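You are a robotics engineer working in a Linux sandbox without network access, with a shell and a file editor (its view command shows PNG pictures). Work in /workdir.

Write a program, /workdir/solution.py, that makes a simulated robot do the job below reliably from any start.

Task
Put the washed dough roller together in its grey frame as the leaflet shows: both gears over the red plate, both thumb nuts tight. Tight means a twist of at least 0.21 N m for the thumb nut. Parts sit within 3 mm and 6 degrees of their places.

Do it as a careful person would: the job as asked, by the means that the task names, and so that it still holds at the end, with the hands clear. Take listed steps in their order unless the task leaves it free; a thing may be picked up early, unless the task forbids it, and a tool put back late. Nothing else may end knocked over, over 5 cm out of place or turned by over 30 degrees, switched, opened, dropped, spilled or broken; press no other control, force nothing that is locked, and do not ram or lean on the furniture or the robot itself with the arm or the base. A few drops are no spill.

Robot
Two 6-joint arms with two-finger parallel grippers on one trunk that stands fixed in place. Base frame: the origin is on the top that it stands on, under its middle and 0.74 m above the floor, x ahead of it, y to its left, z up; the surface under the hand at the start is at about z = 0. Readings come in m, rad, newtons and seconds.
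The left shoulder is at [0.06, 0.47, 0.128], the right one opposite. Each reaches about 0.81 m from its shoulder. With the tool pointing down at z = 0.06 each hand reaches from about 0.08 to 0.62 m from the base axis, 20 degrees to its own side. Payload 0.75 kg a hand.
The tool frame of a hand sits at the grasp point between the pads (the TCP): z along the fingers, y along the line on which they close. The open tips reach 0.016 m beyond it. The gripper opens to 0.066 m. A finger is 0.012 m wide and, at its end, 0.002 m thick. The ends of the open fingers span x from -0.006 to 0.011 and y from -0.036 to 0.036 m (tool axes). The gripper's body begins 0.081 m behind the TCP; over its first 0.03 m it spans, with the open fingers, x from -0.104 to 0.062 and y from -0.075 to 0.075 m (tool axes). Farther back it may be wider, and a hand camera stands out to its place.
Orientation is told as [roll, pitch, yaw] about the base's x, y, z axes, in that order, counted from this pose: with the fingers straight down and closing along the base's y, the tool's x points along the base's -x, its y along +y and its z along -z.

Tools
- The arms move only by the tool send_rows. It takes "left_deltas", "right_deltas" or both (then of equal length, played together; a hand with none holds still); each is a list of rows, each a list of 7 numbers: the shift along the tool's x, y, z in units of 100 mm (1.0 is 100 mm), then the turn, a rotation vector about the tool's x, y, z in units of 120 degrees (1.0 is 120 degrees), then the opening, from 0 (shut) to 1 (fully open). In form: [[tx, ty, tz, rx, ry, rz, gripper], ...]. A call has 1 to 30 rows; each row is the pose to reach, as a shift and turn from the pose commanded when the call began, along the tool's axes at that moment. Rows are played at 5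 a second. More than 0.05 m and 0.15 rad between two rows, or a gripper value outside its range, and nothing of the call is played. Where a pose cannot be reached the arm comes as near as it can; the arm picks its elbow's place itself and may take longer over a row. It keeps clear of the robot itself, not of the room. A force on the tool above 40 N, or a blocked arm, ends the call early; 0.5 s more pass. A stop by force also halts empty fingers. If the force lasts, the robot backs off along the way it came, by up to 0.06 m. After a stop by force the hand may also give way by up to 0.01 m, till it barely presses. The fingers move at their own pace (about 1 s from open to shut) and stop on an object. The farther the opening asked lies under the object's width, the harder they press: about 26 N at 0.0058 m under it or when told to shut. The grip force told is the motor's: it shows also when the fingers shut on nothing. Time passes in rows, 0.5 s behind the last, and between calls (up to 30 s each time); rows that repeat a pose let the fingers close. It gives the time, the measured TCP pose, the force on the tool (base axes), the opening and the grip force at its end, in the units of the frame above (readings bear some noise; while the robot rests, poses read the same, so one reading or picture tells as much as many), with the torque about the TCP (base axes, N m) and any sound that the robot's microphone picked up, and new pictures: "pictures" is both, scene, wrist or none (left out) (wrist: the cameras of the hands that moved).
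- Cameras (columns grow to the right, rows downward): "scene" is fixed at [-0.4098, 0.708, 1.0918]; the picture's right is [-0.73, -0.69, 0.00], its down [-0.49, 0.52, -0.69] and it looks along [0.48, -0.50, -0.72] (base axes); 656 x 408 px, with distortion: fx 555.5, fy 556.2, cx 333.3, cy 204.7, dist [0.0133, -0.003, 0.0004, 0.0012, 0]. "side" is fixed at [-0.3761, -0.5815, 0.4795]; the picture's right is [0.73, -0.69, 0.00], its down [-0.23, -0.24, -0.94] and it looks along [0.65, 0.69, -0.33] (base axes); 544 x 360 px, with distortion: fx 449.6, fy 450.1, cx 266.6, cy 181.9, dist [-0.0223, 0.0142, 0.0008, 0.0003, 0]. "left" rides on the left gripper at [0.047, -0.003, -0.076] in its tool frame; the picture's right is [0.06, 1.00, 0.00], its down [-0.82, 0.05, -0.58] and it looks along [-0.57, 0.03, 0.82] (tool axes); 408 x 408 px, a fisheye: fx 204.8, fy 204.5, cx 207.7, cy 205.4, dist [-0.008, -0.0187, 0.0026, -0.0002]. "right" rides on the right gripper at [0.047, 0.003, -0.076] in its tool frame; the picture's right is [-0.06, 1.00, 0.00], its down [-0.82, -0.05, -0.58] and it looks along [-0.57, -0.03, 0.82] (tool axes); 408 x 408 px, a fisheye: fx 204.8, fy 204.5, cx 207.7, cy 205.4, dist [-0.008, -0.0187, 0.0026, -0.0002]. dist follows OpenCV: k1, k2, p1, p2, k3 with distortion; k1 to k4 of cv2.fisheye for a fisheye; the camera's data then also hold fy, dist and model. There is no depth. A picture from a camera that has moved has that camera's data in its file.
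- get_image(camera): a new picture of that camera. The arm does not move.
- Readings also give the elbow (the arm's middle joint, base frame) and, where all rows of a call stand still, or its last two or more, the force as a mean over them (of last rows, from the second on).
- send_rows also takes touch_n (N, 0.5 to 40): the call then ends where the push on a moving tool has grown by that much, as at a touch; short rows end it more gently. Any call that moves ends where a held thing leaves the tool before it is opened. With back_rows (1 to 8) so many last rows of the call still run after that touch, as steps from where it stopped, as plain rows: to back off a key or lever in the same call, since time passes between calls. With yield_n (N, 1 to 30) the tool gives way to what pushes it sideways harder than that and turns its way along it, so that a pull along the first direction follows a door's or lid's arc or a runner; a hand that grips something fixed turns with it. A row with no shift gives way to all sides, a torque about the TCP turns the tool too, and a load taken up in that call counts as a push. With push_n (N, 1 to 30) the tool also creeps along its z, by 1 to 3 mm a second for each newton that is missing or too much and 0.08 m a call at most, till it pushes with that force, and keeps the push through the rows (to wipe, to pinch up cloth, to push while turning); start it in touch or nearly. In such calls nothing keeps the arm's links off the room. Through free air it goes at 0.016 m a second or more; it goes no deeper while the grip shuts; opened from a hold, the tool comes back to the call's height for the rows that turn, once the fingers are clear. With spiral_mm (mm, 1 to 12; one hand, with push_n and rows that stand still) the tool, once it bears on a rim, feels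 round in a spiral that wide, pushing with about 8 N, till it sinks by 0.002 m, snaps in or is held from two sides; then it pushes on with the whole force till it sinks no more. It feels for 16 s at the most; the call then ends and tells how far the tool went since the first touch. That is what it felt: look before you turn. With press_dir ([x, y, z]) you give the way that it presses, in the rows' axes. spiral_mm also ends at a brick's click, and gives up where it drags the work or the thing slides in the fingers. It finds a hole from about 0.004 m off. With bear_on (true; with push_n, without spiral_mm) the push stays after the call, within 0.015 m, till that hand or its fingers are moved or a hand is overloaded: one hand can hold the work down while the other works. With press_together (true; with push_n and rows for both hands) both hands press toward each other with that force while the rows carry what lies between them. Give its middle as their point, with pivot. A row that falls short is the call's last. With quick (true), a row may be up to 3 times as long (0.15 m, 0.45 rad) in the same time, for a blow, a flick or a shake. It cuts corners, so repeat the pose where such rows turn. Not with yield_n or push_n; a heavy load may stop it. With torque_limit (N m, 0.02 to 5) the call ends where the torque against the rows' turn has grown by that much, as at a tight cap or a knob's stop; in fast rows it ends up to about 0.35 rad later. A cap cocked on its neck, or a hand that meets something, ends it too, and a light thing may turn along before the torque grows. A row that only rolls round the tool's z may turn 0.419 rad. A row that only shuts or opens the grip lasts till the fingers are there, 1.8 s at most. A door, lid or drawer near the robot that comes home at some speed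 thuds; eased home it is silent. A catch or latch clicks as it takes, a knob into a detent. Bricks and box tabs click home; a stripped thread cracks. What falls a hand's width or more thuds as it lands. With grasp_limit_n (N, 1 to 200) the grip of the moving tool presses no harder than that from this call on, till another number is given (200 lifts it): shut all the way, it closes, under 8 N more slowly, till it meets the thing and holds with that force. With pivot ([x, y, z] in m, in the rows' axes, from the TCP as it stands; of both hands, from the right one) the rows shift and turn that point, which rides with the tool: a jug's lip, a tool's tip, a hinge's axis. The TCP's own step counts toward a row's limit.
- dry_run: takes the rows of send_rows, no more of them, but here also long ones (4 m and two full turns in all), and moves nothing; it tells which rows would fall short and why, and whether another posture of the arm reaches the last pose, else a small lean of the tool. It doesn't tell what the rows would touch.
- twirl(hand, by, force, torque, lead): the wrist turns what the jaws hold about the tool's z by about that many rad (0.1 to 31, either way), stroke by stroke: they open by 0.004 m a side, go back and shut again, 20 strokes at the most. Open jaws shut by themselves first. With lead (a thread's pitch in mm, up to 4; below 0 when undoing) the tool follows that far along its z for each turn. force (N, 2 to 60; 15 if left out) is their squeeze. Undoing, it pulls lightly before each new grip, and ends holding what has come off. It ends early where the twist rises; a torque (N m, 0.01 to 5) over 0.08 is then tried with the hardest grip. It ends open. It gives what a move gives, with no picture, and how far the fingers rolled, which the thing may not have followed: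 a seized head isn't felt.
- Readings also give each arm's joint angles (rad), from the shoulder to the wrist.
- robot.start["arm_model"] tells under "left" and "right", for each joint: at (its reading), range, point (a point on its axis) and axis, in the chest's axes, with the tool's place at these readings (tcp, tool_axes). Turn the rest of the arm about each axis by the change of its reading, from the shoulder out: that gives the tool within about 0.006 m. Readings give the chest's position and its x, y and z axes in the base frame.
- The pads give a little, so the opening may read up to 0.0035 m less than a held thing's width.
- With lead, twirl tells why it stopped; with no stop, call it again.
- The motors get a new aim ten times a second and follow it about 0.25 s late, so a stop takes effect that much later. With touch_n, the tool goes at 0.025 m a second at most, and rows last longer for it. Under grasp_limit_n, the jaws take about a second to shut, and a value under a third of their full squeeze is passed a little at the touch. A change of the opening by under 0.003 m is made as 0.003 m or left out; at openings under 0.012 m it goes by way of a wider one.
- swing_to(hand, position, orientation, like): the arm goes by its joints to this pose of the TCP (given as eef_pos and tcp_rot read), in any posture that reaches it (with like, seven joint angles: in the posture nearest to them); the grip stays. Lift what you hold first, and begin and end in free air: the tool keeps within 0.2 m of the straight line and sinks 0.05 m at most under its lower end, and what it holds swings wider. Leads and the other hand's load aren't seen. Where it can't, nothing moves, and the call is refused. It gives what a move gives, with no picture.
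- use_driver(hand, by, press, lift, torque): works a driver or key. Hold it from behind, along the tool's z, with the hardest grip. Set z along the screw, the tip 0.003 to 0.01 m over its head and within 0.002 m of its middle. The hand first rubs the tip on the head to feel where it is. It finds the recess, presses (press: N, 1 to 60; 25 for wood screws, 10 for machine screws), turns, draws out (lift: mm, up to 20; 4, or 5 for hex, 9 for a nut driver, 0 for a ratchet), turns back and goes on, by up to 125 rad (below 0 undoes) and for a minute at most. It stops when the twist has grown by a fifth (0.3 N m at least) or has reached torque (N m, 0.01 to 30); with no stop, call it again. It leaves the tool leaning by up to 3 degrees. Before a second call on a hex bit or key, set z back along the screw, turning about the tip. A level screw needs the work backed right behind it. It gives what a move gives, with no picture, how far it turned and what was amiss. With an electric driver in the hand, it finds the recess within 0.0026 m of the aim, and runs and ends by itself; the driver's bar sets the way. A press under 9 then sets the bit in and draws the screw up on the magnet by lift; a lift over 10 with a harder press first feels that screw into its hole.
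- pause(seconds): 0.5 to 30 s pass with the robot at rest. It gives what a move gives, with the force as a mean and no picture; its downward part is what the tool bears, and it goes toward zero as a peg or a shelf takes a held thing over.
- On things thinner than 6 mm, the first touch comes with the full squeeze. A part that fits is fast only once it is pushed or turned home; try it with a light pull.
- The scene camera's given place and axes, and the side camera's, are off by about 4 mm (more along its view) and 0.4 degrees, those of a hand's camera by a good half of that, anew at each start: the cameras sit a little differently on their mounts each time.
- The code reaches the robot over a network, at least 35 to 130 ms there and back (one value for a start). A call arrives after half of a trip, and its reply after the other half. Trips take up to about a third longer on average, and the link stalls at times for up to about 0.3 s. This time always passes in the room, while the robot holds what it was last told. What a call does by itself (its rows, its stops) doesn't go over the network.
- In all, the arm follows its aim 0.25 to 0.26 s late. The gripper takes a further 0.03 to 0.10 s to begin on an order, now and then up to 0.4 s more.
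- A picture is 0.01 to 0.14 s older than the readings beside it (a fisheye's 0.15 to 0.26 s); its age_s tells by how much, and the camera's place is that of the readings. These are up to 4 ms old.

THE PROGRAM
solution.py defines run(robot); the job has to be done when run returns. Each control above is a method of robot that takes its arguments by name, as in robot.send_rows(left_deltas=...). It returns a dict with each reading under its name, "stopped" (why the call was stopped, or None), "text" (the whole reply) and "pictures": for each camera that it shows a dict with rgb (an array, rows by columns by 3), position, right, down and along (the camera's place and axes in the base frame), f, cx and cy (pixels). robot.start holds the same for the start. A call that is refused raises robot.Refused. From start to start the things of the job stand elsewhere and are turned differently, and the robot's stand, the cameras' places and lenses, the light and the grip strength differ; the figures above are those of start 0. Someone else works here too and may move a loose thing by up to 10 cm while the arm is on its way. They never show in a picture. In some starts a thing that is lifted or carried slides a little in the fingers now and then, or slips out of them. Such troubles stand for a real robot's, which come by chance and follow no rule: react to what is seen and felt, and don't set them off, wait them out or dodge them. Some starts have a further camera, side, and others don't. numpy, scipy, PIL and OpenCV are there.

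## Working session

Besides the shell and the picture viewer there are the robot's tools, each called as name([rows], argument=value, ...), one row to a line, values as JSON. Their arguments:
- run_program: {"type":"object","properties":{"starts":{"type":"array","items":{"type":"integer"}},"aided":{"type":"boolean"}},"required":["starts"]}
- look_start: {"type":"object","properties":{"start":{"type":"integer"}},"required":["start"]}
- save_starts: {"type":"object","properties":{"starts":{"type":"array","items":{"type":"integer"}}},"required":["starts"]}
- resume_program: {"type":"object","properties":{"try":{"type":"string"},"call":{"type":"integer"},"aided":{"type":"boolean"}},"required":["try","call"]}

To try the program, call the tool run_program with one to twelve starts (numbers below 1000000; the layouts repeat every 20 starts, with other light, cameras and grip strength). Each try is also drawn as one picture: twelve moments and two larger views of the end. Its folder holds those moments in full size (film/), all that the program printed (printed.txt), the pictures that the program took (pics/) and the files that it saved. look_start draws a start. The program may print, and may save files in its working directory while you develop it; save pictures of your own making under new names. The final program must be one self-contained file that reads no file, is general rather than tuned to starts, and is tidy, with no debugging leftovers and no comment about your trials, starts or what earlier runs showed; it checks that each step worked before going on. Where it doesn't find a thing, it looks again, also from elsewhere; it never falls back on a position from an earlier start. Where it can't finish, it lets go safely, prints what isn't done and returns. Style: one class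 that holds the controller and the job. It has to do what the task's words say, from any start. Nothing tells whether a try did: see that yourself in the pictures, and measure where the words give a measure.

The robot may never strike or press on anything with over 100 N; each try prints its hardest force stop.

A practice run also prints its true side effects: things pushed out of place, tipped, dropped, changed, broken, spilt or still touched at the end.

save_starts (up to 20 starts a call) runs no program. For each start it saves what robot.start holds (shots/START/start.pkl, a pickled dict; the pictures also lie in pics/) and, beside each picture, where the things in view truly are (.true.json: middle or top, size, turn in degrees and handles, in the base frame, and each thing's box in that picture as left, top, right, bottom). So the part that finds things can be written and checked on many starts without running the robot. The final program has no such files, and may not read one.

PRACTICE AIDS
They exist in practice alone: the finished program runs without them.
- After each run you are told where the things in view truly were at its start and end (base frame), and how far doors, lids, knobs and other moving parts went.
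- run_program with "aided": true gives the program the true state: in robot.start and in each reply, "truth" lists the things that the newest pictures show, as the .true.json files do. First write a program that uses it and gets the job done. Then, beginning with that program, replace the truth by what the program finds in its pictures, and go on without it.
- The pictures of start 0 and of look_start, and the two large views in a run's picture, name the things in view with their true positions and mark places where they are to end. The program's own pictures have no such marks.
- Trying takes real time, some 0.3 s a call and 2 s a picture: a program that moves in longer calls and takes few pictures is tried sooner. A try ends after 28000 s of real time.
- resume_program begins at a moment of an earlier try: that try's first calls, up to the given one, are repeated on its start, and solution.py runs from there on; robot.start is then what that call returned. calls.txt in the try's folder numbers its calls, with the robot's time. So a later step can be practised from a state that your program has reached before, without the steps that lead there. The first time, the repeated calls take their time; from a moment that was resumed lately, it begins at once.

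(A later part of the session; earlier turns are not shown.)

run_program(starts=[160,161,162,163,164,165,166,167,168,169,170,171])

```text
start 160: the program ran to its end; ended at 1108 s after 657 calls; force stops 0; side effects: none; picture: runs/040_start160/film.png
truly, at the start (base frame, m): lower bearing block middle [0.151, 0.135, 0.009], turned 105.0 degrees; lower bearing block middle [0.443, -0.132, 0.009], turned 74.0 degrees; middle bearing block middle [0.109, -0.023, 0.021], turned -29.0 degrees; middle bearing block middle [0.127, -0.113, 0.021], turned 94.0 degrees; upper bearing block middle [0.138, 0.071, 0.019], turned 54.0 degrees; upper bearing block middle [0.512, -0.27, 0.019], turned 116.0 degrees; handwheel roller middle [0.142, 0.269, 0.036], turned -76.0 degrees; plain roller middle [0.227, 0.299, 0.036], turned -76.0 degrees; dough chute middle [0.396, 0.149, 0.017], turned -129.0 degrees; dough chute middle [0.35, -0.195, 0.017], turned -93.0 degrees; bridge bar middle [0.412, -0.015, 0.006], turned -87.0 degrees; thumb nut middle [0.599, 0.288, 0.008], turned 32.0 degrees; thumb nut middle [0.188, -0.162, 0.008], turned 17.0 degrees; roller rest middle [0.181, 0.294, 0.02], turned -76.0 degrees; dough roller leaflet middle [0.577, 0.006, 0.133], turned -90.0 degrees
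truly, at the end (base frame, m): lower bearing block middle [0.27, 0.085, 0.039], turned -90.0 degrees; lower bearing block middle [0.27, -0.045, 0.039], turned -90.0 degrees; middle bearing block middle [0.27, 0.085, 0.069], turned -90.0 degrees; middle bearing block middle [0.27, -0.045, 0.069], turned 90.0 degrees; upper bearing block middle [0.27, 0.085, 0.108], turned -90.0 degrees; upper bearing block middle [0.27, -0.045, 0.108], turned 90.0 degrees; handwheel roller middle [0.27, 0.006, 0.048], turned -90.0 degrees; plain roller middle [0.27, 0.013, 0.089], turned -90.0 degrees; dough chute middle [0.217, 0.02, 0.063], turned 90.0 degrees; dough chute middle [0.323, 0.02, 0.063], turned -90.0 degrees; bridge bar middle [0.27, 0.02, 0.134], turned -90.0 degrees; thumb nut middle [0.243, 0.085, 0.148], turned -101.0 degrees; thumb nut middle [0.297, -0.045, 0.148], turned -161.0 degrees; roller rest middle [0.182, 0.294, 0.02], turned -76.0 degrees
Done. The thumb nuts took 0.42 and 0.36 N m.

start 161: the program ran to its end; ended at 1238 s after 754 calls; force stops 0; side effects: none; picture: runs/040_start161/film.png
truly, at the start (base frame, m): lower bearing block middle [0.429, -0.407, 0.009], turned 68.0 degrees; lower bearing block middle [0.437, -0.258, 0.009], turned -22.0 degrees; middle bearing block middle [0.213, 0.01, 0.021], turned -27.0 degrees; middle bearing block middle [0.158, -0.122, 0.021], turned 82.0 degrees; upper bearing block middle [0.203, -0.24, 0.019], turned -141.0 degrees; upper bearing block middle [0.373, -0.267, 0.019], turned 29.0 degrees; handwheel roller middle [0.32, 0.164, 0.036], turned -91.0 degrees; plain roller middle [0.41, 0.17, 0.036], turned -91.0 degrees; dough chute middle [0.52, 0.221, 0.017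], turned 25.0 degrees; dough chute middle [0.336, -0.372, 0.017], turned 3.0 degrees; bridge bar middle [0.453, -0.03, 0.006], turned -86.0 degrees; thumb nut middle [0.654, 0.224, 0.008], turned -63.0 degrees; thumb nut middle [0.241, -0.344, 0.008], turned 150.0 degrees; roller rest middle [0.365, 0.177, 0.02], turned -91.0 degrees
truly, at the end (base frame, m): lower bearing block middle [0.32, -0.145, 0.039], turned -90.0 degrees; lower bearing block middle [0.32, -0.015, 0.039], turned 90.0 degrees; middle bearing block middle [0.32, -0.145, 0.069], turned -90.0 degrees; middle bearing block middle [0.32, -0.015, 0.069], turned 90.0 degrees; upper bearing block middle [0.32, -0.015, 0.108], turned 90.0 degrees; upper bearing block middle [0.32, -0.145, 0.108], turned -90.0 degrees; handwheel roller middle [0.32, -0.094, 0.048], turned -90.0 degrees; plain roller middle [0.32, -0.087, 0.089], turned -90.0 degrees; dough chute middle [0.267, -0.08, 0.063], turned 90.0 degrees; dough chute middle [0.373, -0.08, 0.063], turned -90.0 degrees; bridge bar middle [0.321, -0.081, 0.134], turned -90.0 degrees; thumb nut middle [0.293, -0.015, 0.148], turned -143.0 degrees; thumb nut middle [0.347, -0.145, 0.148], turned -39.0 degrees; roller rest middle [0.363, 0.178, 0.02], turned -92.0 degrees
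The plain roller slipped out of the fingers.
Done. The thumb nuts took 0.36 and 0.30 N m.

start 162: the program ran to its end; ended at 1193 s after 737 calls; force stops 0; side effects: none; picture: runs/040_start162/film.png
truly, at the start (base frame, m): lower bearing block middle [0.352, -0.111, 0.009], turned 27.0 degrees; lower bearing block middle [0.245, -0.1, 0.009], turned -8.0 degrees; middle bearing block middle [0.088, -0.039, 0.021], turned -107.0 degrees; middle bearing block middle [0.411, -0.106, 0.021], turned -154.0 degrees; upper bearing block middle [0.266, -0.247, 0.019], turned -35.0 degrees; upper bearing block middle [0.358, -0.189, 0.019], turned -81.0 degrees; handwheel roller middle [0.215, 0.35, 0.036], turned -93.0 degrees; plain roller middle [0.305, 0.354, 0.036], turned -93.0 degrees; dough chute middle [0.439, 0.259, 0.017], turned 62.0 degrees; dough chute middle [0.485, -0.132, 0.017], turned -96.0 degrees; bridge bar middle [0.468, 0.103, 0.006], turned 87.0 degrees; thumb nut middle [0.585, 0.378, 0.008], turned 162.0 degrees; thumb nut middle [0.431, -0.032, 0.008], turned 71.0 degrees; roller rest middle [0.259, 0.362, 0.02], turned -93.0 degrees; dough roller leaflet middle [0.631, 0.064, 0.133], turned -90.0 degrees
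truly, at the end (base frame, m): lower bearing block middle [0.32, 0.005, 0.039], turned 90.0 degrees; lower bearing block middle [0.32, 0.135, 0.039], turned -90.0 degrees; middle bearing block middle [0.32, 0.135, 0.069], turned -90.0 degrees; middle bearing block middle [0.32, 0.005, 0.069], turned 90.0 degrees; upper bearing block middle [0.32, 0.135, 0.108], turned 90.0 degrees; upper bearing block middle [0.32, 0.005, 0.108], turned -90.0 degrees; handwheel roller middle [0.32, 0.055, 0.048], turned -90.0 degrees; plain roller middle [0.32, 0.064, 0.089], turned -90.0 degrees; dough chute middle [0.373, 0.07, 0.063], turned -90.0 degrees; dough chute middle [0.267, 0.07, 0.063], turned -90.0 degrees; bridge bar middle [0.32, 0.07, 0.134], turned -90.0 degrees; thumb nut middle [0.293, 0.135, 0.148], turned 177.0 degrees; thumb nut middle [0.347, 0.005, 0.148], turned 26.0 degrees; roller rest middle [0.259, 0.362, 0.02], turned -93.0 degrees
Done. The thumb nuts took 0.31 and 0.32 N m.

start 163: the program ran to its end; ended at 1204 s after 726 calls; force stops 0; side effects: none; picture: runs/040_start163/film.png
truly, at the start (base frame, m): lower bearing block middle [0.313, -0.215, 0.009], turned 159.0 degrees; lower bearing block middle [0.277, -0.104, 0.009], turned 33.0 degrees; middle bearing block middle [0.166, -0.255, 0.021], turned 127.0 degrees; middle bearing block middle [0.465, -0.201, 0.021], turned -140.0 degrees; upper bearing block middle [0.031, -0.115, 0.019], turned 81.0 degrees; upper bearing block middle [0.44, -0.324, 0.019], turned -35.0 degrees; handwheel roller middle [0.245, 0.337, 0.036], turned -86.0 degrees; plain roller middle [0.334, 0.352, 0.036], turned -86.0 degrees; dough chute middle [0.54, 0.402, 0.017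], turned 51.0 degrees; dough chute middle [0.366, -0.122, 0.017], turned -94.0 degrees; bridge bar middle [0.356, 0.033, 0.006], turned -95.0 degrees; thumb nut middle [0.057, 0.344, 0.008], turned -13.0 degrees; thumb nut middle [0.247, -0.235, 0.008], turned 80.0 degrees; dough roller leaflet middle [0.523, 0.071, 0.133], turned -88.0 degrees; roller rest middle [0.288, 0.355, 0.02], turned -86.0 degrees
truly, at the end (base frame, m): lower bearing block middle [0.22, 0.005, 0.039], turned 90.0 degrees; lower bearing block middle [0.22, 0.135, 0.039], turned -90.0 degrees; middle bearing block middle [0.22, 0.005, 0.069], turned -90.0 degrees; middle bearing block middle [0.22, 0.135, 0.069], turned -90.0 degrees; upper bearing block middle [0.22, 0.135, 0.108], turned -90.0 degrees; upper bearing block middle [0.22, 0.005, 0.108], turned -90.0 degrees; handwheel roller middle [0.221, 0.055, 0.048], turned -90.0 degrees; plain roller middle [0.221, 0.064, 0.089], turned -90.0 degrees; dough chute middle [0.273, 0.07, 0.063], turned -90.0 degrees; dough chute middle [0.167, 0.07, 0.063], turned -90.0 degrees; bridge bar middle [0.22, 0.069, 0.134], turned -90.0 degrees; thumb nut middle [0.193, 0.135, 0.148], turned -166.0 degrees; thumb nut middle [0.247, 0.005, 0.148], turned -119.0 degrees; roller rest middle [0.289, 0.355, 0.02], turned -86.0 degrees
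Done. The thumb nuts took 0.42 and 0.33 N m.

start 164: the program ran to its end; ended at 1061 s after 637 calls; force stops 0; side effects: none; picture: runs/040_start164/film.png
truly, at the start (base frame, m): lower bearing block middle [0.488, -0.216, 0.009], turned -167.0 degrees; lower bearing block middle [0.428, -0.063, 0.009], turned 136.0 degrees; middle bearing block middle [0.298, -0.106, 0.021], turned 111.0 degrees; middle bearing block middle [0.171, -0.063, 0.021], turned 45.0 degrees; upper bearing block middle [0.095, -0.135, 0.019], turned -59.0 degrees; upper bearing block middle [0.446, -0.156, 0.019], turned -102.0 degrees; handwheel roller middle [0.283, 0.366, 0.036], turned -90.0 degrees; plain roller middle [0.373, 0.375, 0.036], turned -90.0 degrees; dough chute middle [0.55, 0.451, 0.017], turned 69.0 degrees; dough chute middle [0.465, -0.323, 0.017], turned -117.0 degrees; bridge bar middle [0.452, 0.062, 0.006], turned -92.0 degrees; thumb nut middle [0.149, 0.242, 0.008], turned -83.0 degrees; thumb nut middle [0.564, -0.159, 0.008], turned -35.0 degrees; dough roller leaflet middle [0.631, 0.105, 0.133], turned -91.0 degrees; roller rest middle [0.327, 0.381, 0.02], turned -90.0 degrees
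truly, at the end (base frame, m): lower bearing block middle [0.32, 0.005, 0.039], turned -90.0 degrees; lower bearing block middle [0.32, 0.135, 0.039], turned -90.0 degrees; middle bearing block middle [0.32, 0.005, 0.069], turned 90.0 degrees; middle bearing block middle [0.32, 0.135, 0.069], turned -90.0 degrees; upper bearing block middle [0.32, 0.135, 0.108], turned 89.0 degrees; upper bearing block middle [0.32, 0.005, 0.108], turned -90.0 degrees; handwheel roller middle [0.319, 0.055, 0.048], turned -90.0 degrees; plain roller middle [0.32, 0.064, 0.089], turned -90.0 degrees; dough chute middle [0.373, 0.07, 0.063], turned -90.0 degrees; dough chute middle [0.267, 0.07, 0.063], turned -89.0 degrees; bridge bar middle [0.32, 0.069, 0.134], turned -90.0 degrees; thumb nut middle [0.293, 0.135, 0.148], turned -89.0 degrees; thumb nut middle [0.347, 0.005, 0.148], turned -84.0 degrees; roller rest middle [0.329, 0.381, 0.02], turned -90.0 degrees
Done. The thumb nuts took 0.34 and 0.35 N m.

start 165: the program ran to its end; ended at 1036 s after 625 calls; force stops 1, the hardest at 40 N; side effects: none; picture: runs/040_start165/film.png
truly, at the start (base frame, m): lower bearing block middle [0.23, -0.327, 0.009], turned 158.0 degrees; lower bearing block middle [0.464, -0.49, 0.009], turned -113.0 degrees; middle bearing block middle [0.463, -0.402, 0.021], turned -66.0 degrees; middle bearing block middle [0.194, -0.188, 0.021], turned -125.0 degrees; upper bearing block middle [0.552, -0.362, 0.019], turned -59.0 degrees; upper bearing block middle [0.373, -0.405, 0.019], turned 140.0 degrees; handwheel roller middle [0.163, 0.159, 0.036], turned -89.0 degrees; plain roller middle [0.253, 0.168, 0.036], turned -89.0 degrees; dough chute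 middle [0.516, 0.232, 0.017], turned -38.0 degrees; dough chute middle [0.369, -0.302, 0.017], turned 163.0 degrees; bridge bar middle [0.461, -0.034, 0.006], turned -89.0 degrees; thumb nut middle [0.461, 0.139, 0.008], turned 4.0 degrees; thumb nut middle [0.133, -0.287, 0.008], turned -146.0 degrees; roller rest middle [0.207, 0.174, 0.02], turned -89.0 degrees
truly, at the end (base frame, m): lower bearing block middle [0.32, -0.015, 0.039], turned 90.0 degrees; lower bearing block middle [0.32, -0.145, 0.039], turned 90.0 degrees; middle bearing block middle [0.32, -0.145, 0.069], turned -90.0 degrees; middle bearing block middle [0.32, -0.015, 0.069], turned -90.0 degrees; upper bearing block middle [0.32, -0.145, 0.108], turned 90.0 degrees; upper bearing block middle [0.32, -0.015, 0.108], turned -90.0 degrees; handwheel roller middle [0.321, -0.095, 0.048], turned -90.0 degrees; plain roller middle [0.32, -0.086, 0.089], turned -90.0 degrees; dough chute middle [0.267, -0.08, 0.063], turned -90.0 degrees; dough chute middle [0.373, -0.08, 0.063], turned 90.0 degrees; bridge bar middle [0.321, -0.079, 0.134], turned -90.0 degrees; thumb nut middle [0.293, -0.015, 0.148], turned 9.0 degrees; thumb nut middle [0.347, -0.145, 0.148], turned 42.0 degrees; roller rest middle [0.208, 0.174, 0.02], turned -89.0 degrees
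Done. The thumb nuts took 0.34 and 0.38 N m.

start 166: the program ran to its end; ended at 1043 s after 617 calls; force stops 0; side effects: none; picture: runs/040_start166/film.png
truly, at the start (base frame, m): lower bearing block middle [0.545, -0.217, 0.009], turned -103.0 degrees; lower bearing block middle [0.429, -0.181, 0.009], turned -144.0 degrees; middle bearing block middle [0.29, -0.11, 0.021], turned 128.0 degrees; middle bearing block middle [0.16, 0.083, 0.021], turned -41.0 degrees; upper bearing block middle [0.214, -0.084, 0.019], turned 46.0 degrees; upper bearing block middle [0.55, -0.298, 0.019], turned 37.0 degrees; handwheel roller middle [0.269, 0.346, 0.036], turned -68.0 degrees; plain roller middle [0.349, 0.388, 0.036], turned -68.0 degrees; dough chute middle [0.522, 0.35, 0.017], turned 115.0 degrees; dough chute middle [0.277, -0.217, 0.017], turned 71.0 degrees; bridge bar middle [0.458, 0.164, 0.006], turned -102.0 degrees; thumb nut middle [0.504, 0.489, 0.008], turned 16.0 degrees; thumb nut middle [0.368, -0.214, 0.008], turned -148.0 degrees; roller rest middle [0.305, 0.376, 0.02], turned -68.0 degrees; dough roller leaflet middle [0.634, 0.07, 0.133], turned -90.0 degrees
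truly, at the end (base frame, m): lower bearing block middle [0.32, 0.005, 0.039], turned -90.0 degrees; lower bearing block middle [0.32, 0.135, 0.039], turned -90.0 degrees; middle bearing block middle [0.32, 0.005, 0.069], turned 90.0 degrees; middle bearing block middle [0.32, 0.135, 0.069], turned 90.0 degrees; upper bearing block middle [0.32, 0.135, 0.108], turned 90.0 degrees; upper bearing block middle [0.32, 0.005, 0.108], turned 90.0 degrees; handwheel roller middle [0.32, 0.056, 0.048], turned -90.0 degrees; plain roller middle [0.32, 0.064, 0.089], turned -90.0 degrees; dough chute middle [0.373, 0.07, 0.063], turned 90.0 degrees; dough chute middle [0.267, 0.07, 0.063], turned 91.0 degrees; bridge bar middle [0.32, 0.069, 0.134], turned 90.0 degrees; thumb nut middle [0.293, 0.135, 0.148], turned 16.0 degrees; thumb nut middle [0.347, 0.005, 0.148], turned -159.0 degrees; roller rest middle [0.304, 0.376, 0.02], turned -68.0 degrees
Done. The thumb nuts took 0.45 and 0.35 N m.

start 167: the program ran to its end; ended at 1144 s after 704 calls; force stops 0; side effects: none; picture: runs/040_start167/film.png
truly, at the start (base frame, m): lower bearing block middle [0.199, 0.103, 0.009], turned 121.0 degrees; lower bearing block middle [0.173, -0.054, 0.009], turned 27.0 degrees; middle bearing block middle [0.415, -0.209, 0.021], turned -71.0 degrees; middle bearing block middle [0.431, -0.352, 0.021], turned 172.0 degrees; upper bearing block middle [0.358, 0.147, 0.019], turned 25.0 degrees; upper bearing block middle [0.635, -0.249, 0.019], turned 36.0 degrees; handwheel roller middle [0.329, 0.341, 0.036], turned -126.0 degrees; plain roller middle [0.407, 0.295, 0.036], turned -126.0 degrees; dough chute middle [0.448, 0.14, 0.017], turned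 180.0 degrees; dough chute middle [0.318, -0.298, 0.017], turned -77.0 degrees; bridge bar middle [0.456, 0.018, 0.006], turned -87.0 degrees; thumb nut middle [0.58, 0.316, 0.008], turned 82.0 degrees; thumb nut middle [0.2, -0.141, 0.008], turned 66.0 degrees; roller rest middle [0.374, 0.327, 0.02], turned -126.0 degrees; dough roller leaflet middle [0.62, 0.026, 0.133], turned -90.0 degrees
truly, at the end (base frame, m): lower bearing block middle [0.32, 0.085, 0.039], turned -90.0 degrees; lower bearing block middle [0.32, -0.045, 0.039], turned -90.0 degrees; middle bearing block middle [0.32, 0.085, 0.069], turned 90.0 degrees; middle bearing block middle [0.32, -0.045, 0.069], turned 90.0 degrees; upper bearing block middle [0.321, 0.085, 0.108], turned 90.0 degrees; upper bearing block middle [0.32, -0.045, 0.108], turned -90.0 degrees; handwheel roller middle [0.32, 0.005, 0.048], turned -90.0 degrees; plain roller middle [0.32, 0.014, 0.089], turned -90.0 degrees; dough chute middle [0.373, 0.02, 0.063], turned 90.0 degrees; dough chute middle [0.267, 0.02, 0.063], turned 91.0 degrees; bridge bar middle [0.321, 0.021, 0.134], turned -90.0 degrees; thumb nut middle [0.293, 0.085, 0.148], turned 20.0 degrees; thumb nut middle [0.347, -0.045, 0.148], turned 164.0 degrees; roller rest middle [0.373, 0.327, 0.02], turned -126.0 degrees
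Done. The thumb nuts took 0.34 and 0.33 N m.

start 168: the program ran to its end; ended at 1074 s after 645 calls; force stops 0; side effects: none; picture: runs/040_start168/film.png
truly, at the start (base frame, m): lower bearing block middle [0.139, 0.046, 0.009], turned -167.0 degrees; lower bearing block middle [0.468, -0.159, 0.009], turned 42.0 degrees; middle bearing block middle [0.229, -0.169, 0.021], turned 134.0 degrees; middle bearing block middle [0.346, -0.26, 0.021], turned -160.0 degrees; upper bearing block middle [0.394, -0.096, 0.019], turned 97.0 degrees; upper bearing block middle [0.191, 0.017, 0.019], turned -179.0 degrees; handwheel roller middle [0.305, 0.352, 0.036], turned -72.0 degrees; plain roller middle [0.388, 0.388, 0.036], turned -72.0 degrees; dough chute middle [0.194, 0.219, 0.017], turned 94.0 degrees; dough chute middle [0.447, -0.301, 0.017], turned -177.0 degrees; bridge bar middle [0.466, 0.063, 0.006], turned -92.0 degrees; thumb nut middle [0.456, 0.243, 0.008], turned 27.0 degrees; thumb nut middle [0.348, -0.202, 0.008], turned 90.0 degrees; dough roller leaflet middle [0.628, 0.054, 0.133], turned -88.0 degrees; roller rest middle [0.343, 0.38, 0.02], turned -72.0 degrees
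truly, at the end (base frame, m): lower bearing block middle [0.32, 0.135, 0.039], turned 90.0 degrees; lower bearing block middle [0.32, 0.005, 0.039], turned 90.0 degrees; middle bearing block middle [0.32, 0.135, 0.069], turned 90.0 degrees; middle bearing block middle [0.32, 0.005, 0.069], turned 90.0 degrees; upper bearing block middle [0.32, 0.005, 0.108], turned -90.0 degrees; upper bearing block middle [0.32, 0.135, 0.108], turned 90.0 degrees; handwheel roller middle [0.321, 0.055, 0.048], turned -90.0 degrees; plain roller middle [0.32, 0.064, 0.089], turned -90.0 degrees; dough chute middle [0.373, 0.07, 0.063], turned -90.0 degrees; dough chute middle [0.267, 0.07, 0.063], turned 90.0 degrees; bridge bar middle [0.321, 0.07, 0.134], turned -90.0 degrees; thumb nut middle [0.293, 0.135, 0.148], turned -4.0 degrees; thumb nut middle [0.347, 0.005, 0.148], turned 3.0 degrees; roller rest middle [0.343, 0.379, 0.02], turned -72.0 degrees
Done. The thumb nuts took 0.33 and 0.29 N m.

start 169: the program ran to its end; ended at 1025 s after 628 calls; force stops 0; side effects: none; picture: runs/040_start169/film.png
truly, at the start (base frame, m): lower bearing block middle [0.119, -0.212, 0.009], turned 95.0 degrees; lower bearing block middle [0.299, -0.304, 0.009], turned 21.0 degrees; middle bearing block middle [0.223, -0.173, 0.021], turned 72.0 degrees; middle bearing block middle [0.146, -0.143, 0.021], turned -176.0 degrees; upper bearing block middle [0.36, -0.308, 0.019], turned 4.0 degrees; upper bearing block middle [0.228, -0.255, 0.019], turned -116.0 degrees; handwheel roller middle [0.202, 0.317, 0.036], turned -94.0 degrees; plain roller middle [0.292, 0.319, 0.036], turned -94.0 degrees; dough chute middle [0.392, 0.162, 0.017], turned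 -104.0 degrees; dough chute middle [0.374, -0.159, 0.017], turned -71.0 degrees; bridge bar middle [0.432, -0.012, 0.006], turned -90.0 degrees; thumb nut middle [0.037, 0.097, 0.008], turned 14.0 degrees; thumb nut middle [0.435, -0.342, 0.008], turned -102.0 degrees; roller rest middle [0.247, 0.328, 0.02], turned -94.0 degrees
truly, at the end (base frame, m): lower bearing block middle [0.27, 0.085, 0.039], turned 90.0 degrees; lower bearing block middle [0.27, -0.045, 0.039], turned 90.0 degrees; middle bearing block middle [0.27, -0.045, 0.069], turned 90.0 degrees; middle bearing block middle [0.27, 0.085, 0.069], turned 90.0 degrees; upper bearing block middle [0.27, -0.045, 0.108], turned 90.0 degrees; upper bearing block middle [0.27, 0.085, 0.108], turned -90.0 degrees; handwheel roller middle [0.27, 0.005, 0.048], turned -90.0 degrees; plain roller middle [0.27, 0.014, 0.089], turned -90.0 degrees; dough chute middle [0.217, 0.02, 0.063], turned -90.0 degrees; dough chute middle [0.323, 0.019, 0.063], turned -90.0 degrees; bridge bar middle [0.27, 0.02, 0.134], turned -90.0 degrees; thumb nut middle [0.243, 0.085, 0.148], turned -53.0 degrees; thumb nut middle [0.297, -0.045, 0.148], turned 93.0 degrees; roller rest middle [0.248, 0.328, 0.02], turned -94.0 degrees
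Done. The thumb nuts took 0.31 and 0.31 N m.

start 170: the program ran to its end; ended at 1085 s after 667 calls; force stops 0; side effects: none; picture: runs/040_start170/film.png
truly, at the start (base frame, m): lower bearing block middle [0.337, -0.301, 0.009], turned -164.0 degrees; lower bearing block middle [0.4, -0.471, 0.009], turned -160.0 degrees; middle bearing block middle [0.233, -0.293, 0.021], turned -39.0 degrees; middle bearing block middle [0.068, -0.192, 0.021], turned -66.0 degrees; upper bearing block middle [0.133, -0.164, 0.019], turned -7.0 degrees; upper bearing block middle [0.112, -0.036, 0.019], turned 26.0 degrees; handwheel roller middle [0.149, 0.138, 0.036], turned -89.0 degrees; plain roller middle [0.239, 0.148, 0.036], turned -89.0 degrees; dough chute middle [0.355, 0.185, 0.017], turned -64.0 degrees; dough chute middle [0.491, -0.442, 0.017], turned -65.0 degrees; bridge bar middle [0.419, -0.087, 0.006], turned -90.0 degrees; thumb nut middle [0.451, 0.276, 0.008], turned -143.0 degrees; thumb nut middle [0.063, -0.124, 0.008], turned -13.0 degrees; dough roller leaflet middle [0.582, -0.087, 0.133], turned -90.0 degrees
truly, at the end (base frame, m): lower bearing block middle [0.27, -0.015, 0.039], turned 90.0 degrees; lower bearing block middle [0.27, -0.145, 0.039], turned 90.0 degrees; middle bearing block middle [0.27, -0.015, 0.069], turned -90.0 degrees; middle bearing block middle [0.27, -0.145, 0.069], turned 90.0 degrees; upper bearing block middle [0.27, -0.015, 0.108], turned 90.0 degrees; upper bearing block middle [0.27, -0.145, 0.108], turned 90.0 degrees; handwheel roller middle [0.27, -0.095, 0.048], turned -90.0 degrees; plain roller middle [0.27, -0.086, 0.089], turned -90.0 degrees; dough chute middle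 [0.217, -0.08, 0.063], turned -91.0 degrees; dough chute middle [0.323, -0.08, 0.063], turned -90.0 degrees; bridge bar middle [0.27, -0.08, 0.134], turned 90.0 degrees; thumb nut middle [0.243, -0.015, 0.148], turned -125.0 degrees; thumb nut middle [0.297, -0.145, 0.148], turned 153.0 degrees; roller rest middle [0.193, 0.153, 0.02], turned -89.0 degrees
The thumb nut slipped out of the fingers.
Done. The thumb nuts took 0.35 and 0.37 N m.

start 171: the program ran to its end; ended at 1333 s after 794 calls; force stops 0; side effects: none; picture: runs/040_start171/film.png
truly, at the start (base frame, m): lower bearing block middle [0.335, -0.162, 0.009], turned 160.0 degrees; lower bearing block middle [0.207, -0.053, 0.009], turned -154.0 degrees; middle bearing block middle [0.308, -0.241, 0.021], turned -100.0 degrees; middle bearing block middle [0.138, 0.047, 0.021], turned -8.0 degrees; upper bearing block middle [0.25, -0.146, 0.019], turned -101.0 degrees; upper bearing block middle [0.454, -0.094, 0.019], turned 97.0 degrees; handwheel roller middle [0.213, 0.342, 0.036], turned -112.0 degrees; plain roller middle [0.3, 0.316, 0.036], turned -112.0 degrees; dough chute middle [0.408, 0.29, 0.017], turned 93.0 degrees; dough chute middle [0.559, -0.284, 0.017], turned 58.0 degrees; bridge bar middle [0.447, 0.064, 0.006], turned -101.0 degrees; thumb nut middle [0.496, 0.47, 0.008], turned -91.0 degrees; thumb nut middle [0.368, -0.229, 0.008], turned -90.0 degrees; roller rest middle [0.26, 0.339, 0.02], turned -112.0 degrees; dough roller leaflet middle [0.624, 0.115, 0.133], turned -92.0 degrees
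truly, at the end (base frame, m): lower bearing block middle [0.32, 0.005, 0.039], turned -90.0 degrees; lower bearing block middle [0.32, 0.135, 0.039], turned 90.0 degrees; middle bearing block middle [0.32, 0.005, 0.069], turned -90.0 degrees; middle bearing block middle [0.32, 0.135, 0.069], turned 90.0 degrees; upper bearing block middle [0.32, 0.135, 0.108], turned 90.0 degrees; upper bearing block middle [0.32, 0.005, 0.108], turned 90.0 degrees; handwheel roller middle [0.32, 0.056, 0.048], turned -90.0 degrees; plain roller middle [0.32, 0.064, 0.089], turned -90.0 degrees; dough chute middle [0.373, 0.07, 0.063], turned 91.0 degrees; dough chute middle [0.267, 0.07, 0.063], turned 90.0 degrees; bridge bar middle [0.321, 0.069, 0.134], turned -90.0 degrees; thumb nut middle [0.293, 0.135, 0.148], turned -101.0 degrees; thumb nut middle [0.347, 0.005, 0.148], turned -138.0 degrees; roller rest middle [0.26, 0.338, 0.02], turned -112.0 degrees
The lower bearing block slipped out of the fingers.
The dough chute slipped out of the fingers.
Done. The thumb nuts took 0.36 and 0.38 N m.
```

View /workdir/runs/040_start171/film.png

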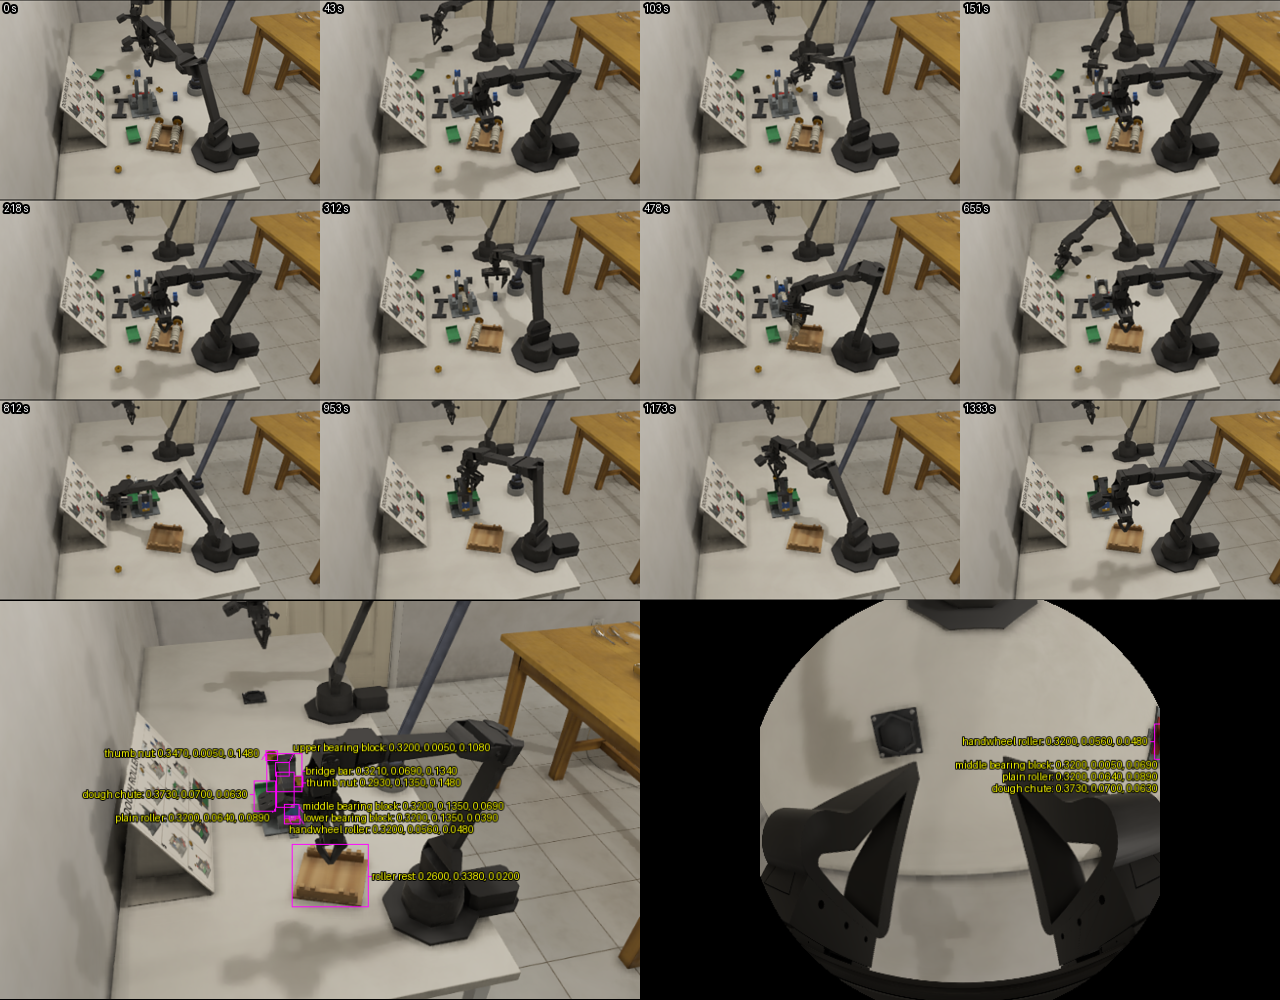

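```bash
cd /workdir && ls runs/040_start165 && grep -n -i "stop\|force" runs/040_start165/calls.txt | grep -v -i "touch" | cut -c1-260 | head -20
```

```text
calls.txt
film
film.png
pics
printed.txt
solution.py
```

```bash
cd /workdir && head -c 1200 runs/040_start165/calls.txt; echo; cat runs/040_start165/printed.txt; grep -c . runs/040_start165/calls.txt; grep -n -i "stop" runs/040_start165/calls.txt | cut -c1-200 | head -30; ls runs/040_start165/pics | wc -l
```

```text
1 2.0 s swing_to
2 3.8 s send_rows
3 4.6 s swing_to
4 7.6 s send_rows
5 7.6 s get_image
6 11.9 s send_rows
7 12.0 s get_image
8 15.9 s send_rows
9 16.0 s get_image
10 19.7 s send_rows
11 19.8 s get_image
12 25.9 s send_rows
13 26.0 s get_image
14 30.4 s send_rows
15 30.5 s get_image
16 35.2 s send_rows
17 35.2 s get_image
18 40.2 s send_rows
19 40.3 s get_image
20 44.0 s send_rows
21 44.1 s get_image
22 49.2 s send_rows
23 53.7 s send_rows
24 53.7 s get_image
25 58.2 s send_rows
26 58.3 s get_image
27 62.5 s send_rows
28 62.6 s get_image
29 66.4 s send_rows
30 66.5 s get_image
31 71.8 s send_rows
32 71.9 s get_image
33 75.8 s send_rows
34 75.9 s get_image
35 80.7 s send_rows
36 80.7 s get_image
37 85.7 s send_rows
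38 85.8 s get_image
39 88.9 s send_rows
40 88.9 s get_image
41 96.2 s send_rows
42 99.2 s send_rows
43 99.3 s get_image
44 101.0 s send_rows
45 102.6 s send_rows
46 103.5 s send_rows
47 104.5 s send_rows
48 105.9 s send_rows
49 107.6 s send_rows
50 107.7 s get_image
51 113.2 s send_rows
52 116.2 s send_rows
53 116.2 s get_image
54 117.6 s send_rows
55 118.5 s send_rows
56 119.5 s send_rows
57 121.5 s send_rows
58 124.2 s send_rows
59 125.2 s send_rows
60 126.5 s send_rows
Done. The thumb nuts took 0.34 and 0.38 N m.
625
168
```

```bash
cd /workdir && sed -n 1,330p solution.py
```

```text
"""Puts the dough roller together as its leaflet shows.

Things are found by their colour and measured by laying their edge models over the pictures.
The fixed frame serves as the gauge that calibrates both arms. Every part is measured in the
hand before it is set in, and again in its place after it has been let go.
Poses are 4 x 4 matrices in the base frame; model sizes are written in millimetres.
"""
import itertools
from contextlib import contextmanager, suppress
from types import SimpleNamespace as Bunch

import cv2
import numpy as np
from scipy import ndimage
from scipy.spatial import ConvexHull
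from scipy.spatial.transform import Rotation

cv2.setNumThreads(1)

MM, DEG = 1e-3, np.pi / 180
X, Y, Z = np.eye(3)
TOOL_DOWN = np.diag([-1.0, 1.0, -1.0, 1.0])


# ---------------------------------------------------------------- poses

def rigid(position=(0, 0, 0), rotvec=(0, 0, 0)):
    pose = np.eye(4)
    pose[:3, :3] = cv2.Rodrigues(np.array(rotvec, float))[0]
    pose[:3, 3] = position
    return pose


def turn(axis, angle):
    return rigid(rotvec=np.multiply(axis, angle))


def from_axes(axes, position):
    u, _, v = np.linalg.svd(np.transpose(axes))
    pose = rigid(position)
    pose[:3, :3] = u @ v
    return pose


def inverse(pose):
    back = np.eye(4)
    back[:3, :3] = pose[:3, :3].T
    back[:3, 3] = -pose[:3, 3] @ pose[:3, :3]
    return back


def apply(pose, points):
    return points @ pose[:3, :3].T + pose[:3, 3]


def twist(pose):
    """Shift and rotation vector of a pose."""
    return np.r_[pose[:3, 3], Rotation.from_matrix(pose[:3, :3]).as_rotvec()]


def about(centre, motion):
    """The motion, given in the axes of the pose `centre`, as a motion in the base frame."""
    return centre @ motion @ inverse(centre)


def raised(pose, height):
    return rigid(Z * height) @ pose


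def between(start, end, share):
    """The pose that lies a share of the way from one pose to another."""
    step = twist(inverse(start) @ end) * share
    return start @ rigid(step[:3], step[3:])


def norm(vectors):
    return np.sqrt(np.sum(np.square(vectors), -1))


def unit(vectors):
    return vectors / (norm(vectors)[..., None] + 1e-12)


def angle_of(pose):
    return np.arccos(np.clip((np.trace(pose[:3, :3]) - 1) / 2, -1, 1))


# ---------------------------------------------------------------- arm kinematics
# Joints: waist, shoulder, elbow, forearm roll, wrist pitch, wrist roll.

def chain(arm, q):
    """Tool pose, and a point on each joint's axis with that axis."""
    waist = turn(Z, q[0])
    fore = waist @ turn(Y, q[1] + q[2])
    wrist = fore @ turn(Z, q[3])
    tool = wrist @ turn(Y, q[4]) @ turn(Z, q[5])
    lean = q[1] + arm.crank
    elbow = arm.shoulder + arm.lengths[0] * (np.sin(lean) * waist[:3, 0] + np.cos(lean) * Z)
    centre = elbow + arm.lengths[1] * fore[:3, 2]
    tool[:3, 3] = centre + arm.lengths[2] * tool[:3, 2]
    points = np.array([arm.shoulder, arm.shoulder, elbow, centre, centre, centre])
    axes = np.array([Z, waist[:3, 1], waist[:3, 1], fore[:3, 2], wrist[:3, 1], tool[:3, 2]])
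    return tool, points, axes


def forward(arm, q):
    return chain(arm, q)[0]


def jacobian(arm, q, point):
    _, points, axes = chain(arm, q)
    return np.vstack([np.cross(axes, point - points).T, axes.T])


def wrist_offset(arm, tool):
    return tool[:3, 3] - arm.lengths[2] * tool[:3, 2] - arm.shoulder


def solve_joints(arm, tool, roll_near=0.0):
    """Elbow-up joints for a tool pose; a pose out of reach gives a straight elbow."""
    upper, fore, _ = arm.lengths
    reach = wrist_offset(arm, tool)
    bend = np.arccos(np.clip((reach @ reach - upper ** 2 - fore ** 2) / (2 * upper * fore), -1, 1))
    waist = np.arctan2(reach[1], reach[0])
    lean = (np.arctan2(norm(reach[:2]), reach[2])
            - np.arctan2(fore * np.sin(bend), upper + fore * np.cos(bend)))
    rest = (turn(Z, waist) @ turn(Y, lean + bend))[:3, :3].T @ tool[:3, :3]
    roll = np.arctan2(rest[2, 1], -rest[2, 0])
    roll += 2 * np.pi * np.round((roll_near - roll) / (2 * np.pi))
    return np.array([waist, lean - arm.crank, bend + arm.crank, np.arctan2(rest[1, 2], rest[0, 2]),
                     np.arccos(np.clip(rest[2, 2], -1, 1)), roll])


def gravity_load(arm, q, payload=0.0):
    """Relative moment of the arm's weight, and of a payload in its hand, about each joint."""
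    tool, points, axes = chain(arm, q)
    load = np.zeros(6)
    hand = tool[:3, 3] - 0.1 * tool[:3, 2]
    for place, mass, joints in ((points[2], 0.5, 2), (points[4], 0.5, 4), (hand, 1.0, 6),
                                (tool[:3, 3], payload, 6)):
        lever = place - points[:joints]
        load[:joints] += mass * (axes[:joints, 1] * lever[:, 0] - axes[:joints, 0] * lever[:, 1])
    return load


# ---------------------------------------------------------------- edge models

def box(x0, x1, y0, y1, z0, z1):
    return np.array(list(itertools.product((x0, x1), (y0, y1), (z0, z1))), float)


def ring(radius, z, x=0.0, y=0.0):
    angles = np.linspace(0, 2 * np.pi, 25)
    return np.c_[x + radius * np.cos(angles), y + radius * np.sin(angles), np.full(25, z)]


def cylinder(radius, z0, z1, x=0.0, y=0.0):
    return np.vstack([ring(radius, z0, x, y)[1:], ring(radius, z1, x, y)[1:]])


def disc(radius, x0, x1):
    """A cylinder along x."""
    return cylinder(radius, x0, x1)[:, [2, 0, 1]]


def solid(pieces):
    """A union of convex pieces, each given by its corners."""
    hulls = [ConvexHull(np.asarray(piece) * MM) for piece in pieces]
    planes = [h.equations[np.unique(np.round(h.equations * 1e5).astype(int), True, axis=0)[1]]
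              for h in hulls]
    corners = np.vstack([h.points for h in hulls])
    low, high = corners.min(0), corners.max(0)
    return Bunch(hulls=hulls, planes=np.vstack(planes), corners=corners, centre=(low + high) / 2,
                 half=(high - low) / 2, radius=norm(high - low) / 2,
                 first=np.cumsum([0] + [len(p) for p in planes[:-1]]))


def distance(shape, points):
    """How far at least each point lies outside the shape; below zero inside it."""
    heights = points @ shape.planes[:, :3].T + shape.planes[:, 3]
    return np.maximum.reduceat(heights, shape.first, axis=1).min(1)


def clearance(points, things, far=0.03):
    """Least distance of the points from the (shape, pose) things, counted up to `far`."""
    least = far
    middle = points.mean(0)
    radius = norm(points - middle).max()
    for shape, pose in things:
        if norm(apply(pose, shape.centre) - middle) < radius + shape.radius + least:
            local = (points - pose[:3, 3]) @ pose[:3, :3]
            local = local[(np.abs(local - shape.centre) < shape.half + max(least, 0)).all(1)]
            if len(local):
                least = min(least, distance(shape, local).min())
    return least


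def hides(shape, eye, points, grow=-0.06 * MM):
    """Which of the sight lines from the eye to the points pass through the shape."""
    gap = (grow - shape.planes[:, :3] @ eye - shape.planes[:, 3]).astype(np.float32)
    rate = ((points - eye) @ shape.planes[:, :3].T).astype(np.float32)
    rate[np.abs(rate) < 1e-9] = 1e-9
    crossing = gap / rate
    enter = np.maximum.reduceat(np.where(rate < 0, crossing, 0), shape.first, axis=1)
    leave = np.minimum.reduceat(np.where(rate > 0, crossing, 1), shape.first, axis=1)
    return (np.maximum(enter, 0) < np.minimum(leave, 1)).any(1)


def edge_model(pieces, lines=(), step=1.0):
    """A solid with sample points along its creases, its outline edges and any drawn lines."""
    shape = solid(pieces)
    edges = []
    for hull in shape.hulls:
        normal = hull.equations[:, :3]
        for a, neighbours in enumerate(hull.neighbors):
            for k, b in enumerate(neighbours):
                if a < b and normal[a] @ normal[b] < 0.9995:
                    edges.append((*hull.points[np.delete(hull.simplices[a], k)], normal[a], normal[b]))
    for line in lines:
        edges += [(a * MM, b * MM, Z, -Z) for a, b in zip(line[:-1], line[1:])]
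    samples = []
    for start, end, left, right in edges:
        count = max(1, round(norm(end - start) / (step * MM)))
        samples += [(start + (end - start) * (k + 0.5) / count, unit(end - start), left, right)
                    for k in range(count)]
    points, along, left, right = np.transpose(samples, (1, 0, 2))
    across = np.cross(along, left)
    filled = sum(6 * (distance(shape, points + 0.05 * MM * (np.cos(a) * left + np.sin(a) * across)) < 0)
                 for a in (np.arange(60) + 0.37) * 6 * DEG)
    bend = (left * right).sum(1)
    keep = np.where(bend > 0.93, filled <= 190, (np.abs(filled - 183) > 23) & (filled < 345))
    keep = np.flatnonzero(keep | (bend < -0.999))
    keep = keep[np.unique(np.round(points[keep] * 2e4).astype(int), True, axis=0)[1]]
    keep = np.random.default_rng(0).permutation(keep)
    shape.points, shape.along = points[keep], along[keep]
    shape.left, shape.right, shape.smooth = left[keep], right[keep], bend[keep] > 0.93
    return shape


def surface_points(shape, spacing):
    """Points spread over the faces of a solid."""
    found = []
    for hull in shape.hulls:
        for corners in hull.points[hull.simplices]:
            n = int(norm(corners - np.roll(corners, 1, 0)).max() / (0.6 * spacing)) + 1
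            i, j = np.triu_indices(n + 1)
            found.append(np.c_[i, j - i, n - j] @ corners / n)
    found = np.vstack(found)
    return found[np.unique(np.floor(found / spacing).astype(int), True, axis=0)[1]]


# ---------------------------------------------------------------- the things
# In the frame's axes x runs along the rollers toward the red plate.

RIB_PITCH = 15.33 * MM


def frame_pieces():
    pieces = [box(-85, 115, -75, 75, 0, 8), box(79, 112.5, -50, 50, 8, 12.5),
              box(115, 138, -12.4, 12.4, 0, 3), box(-108, -85, -12.4, 12.4, 0, 3)]
    post = np.vstack([box(57, 73, 15.5, 36, 8, 124), box(59, 71, 17.5, 36, 124, 128)])
    key = np.vstack([box(-20, 20, 43, 63, 45.6, 53.6), box(-18, 18, 45, 61, 53.6, 58.3)])
    for side in (1, -1):
        pieces += [post * [side, 1, 1], post * [side, -1, 1],
                   box(57, 73, -15.5, 15.5, 8, 30) * [side, 1, 1],
                   cylinder(3.8, 128, 156, 65 * side, 27 * side),
                   box(-25.7, 25.7, 37.2, 68.7, 8, 45.6) * [1, side, 1], key * [1, side, 1]]
    return pieces


def block_pieces(height, groove_above, groove_below):
    angles = np.linspace(0, np.pi / 2, 5)
    arc = 6.5 * np.c_[np.sin(angles), np.cos(angles)]
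    half = [box(-11.5, 11.5, 6.5, 15, 0, height), box(8.5, 11.5, 15, 19, 0, height),
            box(-11.5, -8.5, 15, 19, 0, height)]
    half += [np.array([(x, y, z) for x in (-11.5, 11.5) for y, depth in arc[k:k + 2]
                       for z in (depth * groove_below, height - depth * groove_above)]) for k in range(4)]
    return half + [piece * [1, -1, 1] for piece in half]


def roller_pieces(handwheel, ribs=True):
    pieces = [disc(6, -82, 101 if handwheel else 94), disc(9.3, -53, 53), disc(21, 83.5, 93.3),
              disc(14 if ribs else 20.1, -48.6, 48.6)]
    if ribs:
        pieces += [disc(20.1, x - 1.15, x + 1.15) for x in np.arange(-2, 3) * RIB_PITCH / MM]
        pieces += [disc(20.1, 44.7, 48.6), disc(20.1, -48.6, -44.7)]
    return pieces + [disc(27.5, 101, 111)] * handwheel


def chute_pieces():
    return [box(-46, 46, -28, 28, 15, 18), box(42.5, 46, -28, 28, 18, 34),
            box(-46, -42.5, -28, 28, 18, 34), box(-24.5, 24.5, -14.3, 14.3, 0, 15)]


def bridge_pieces():
    return [box(53, 77, -38, 38, 0, 12), box(-77, -53, -38, 38, 0, 12), box(-53, 53, -14, 14, 0, 12)]


def leaflet_model():
    """The leaning board with its printed grid; y runs away from the reader."""
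    def on_board(points):
        return apply(turn(X, 62 * DEG), np.array(points, float))

    lines = [[(-202, up, 0.1), (202, up, 0.1)] for up in (8, 95, 183, 270)]
    lines += [[(across, 95, 0.1), (across, 270, 0.1)] for across in (-101, 0, 101)]
    return edge_model([on_board(box(-210, 210, 0, 300, -1, 0))], map(on_board, lines), step=5)


def leaflet_room(above):
    """The space that the leaflet and its stand take up above a height."""
    return solid([np.vstack([box(x, x + 105, 0.54 * above - 10, 185, above, above),
                             box(x, x + 105, 135, 145, 267, 267)]) for x in range(-210, 210, 105)])


FRAME = edge_model(frame_pieces(), step=2)
FRAME_WALLS = solid(frame_pieces()[4:])
RED_PLATE = np.array([96, 0, 12.5]) * MM
LEAFLET = leaflet_model()
LEAFLET_STAND, LEAFLET_TOP = leaflet_room(0), leaflet_room(80)
WALL = solid([box(-900, 900, 195, 400, 0, 900)])
HANDWHEEL = solid([disc(27.5, 101, 111)])
REST = solid([box(-75, 75, -80, 80, 0, 12), box(55, 75, -80, 80, 0, 39), box(-75, -55, -80, 80, 0, 39)])
# The space over the frame that a part which has fallen on it may take up.
SHROUD = solid([box(-100, 115, -85, 85, 0, 185)])
FOOT = solid([cylinder(105, 0, 30)])
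TRUNK = solid([cylinder(50, 0, 700), cylinder(70, 0, 190, 60, 470), cylinder(70, 0, 190, 60, -470)])


# ---------------------------------------------------------------- the hand, in the tool's axes
```

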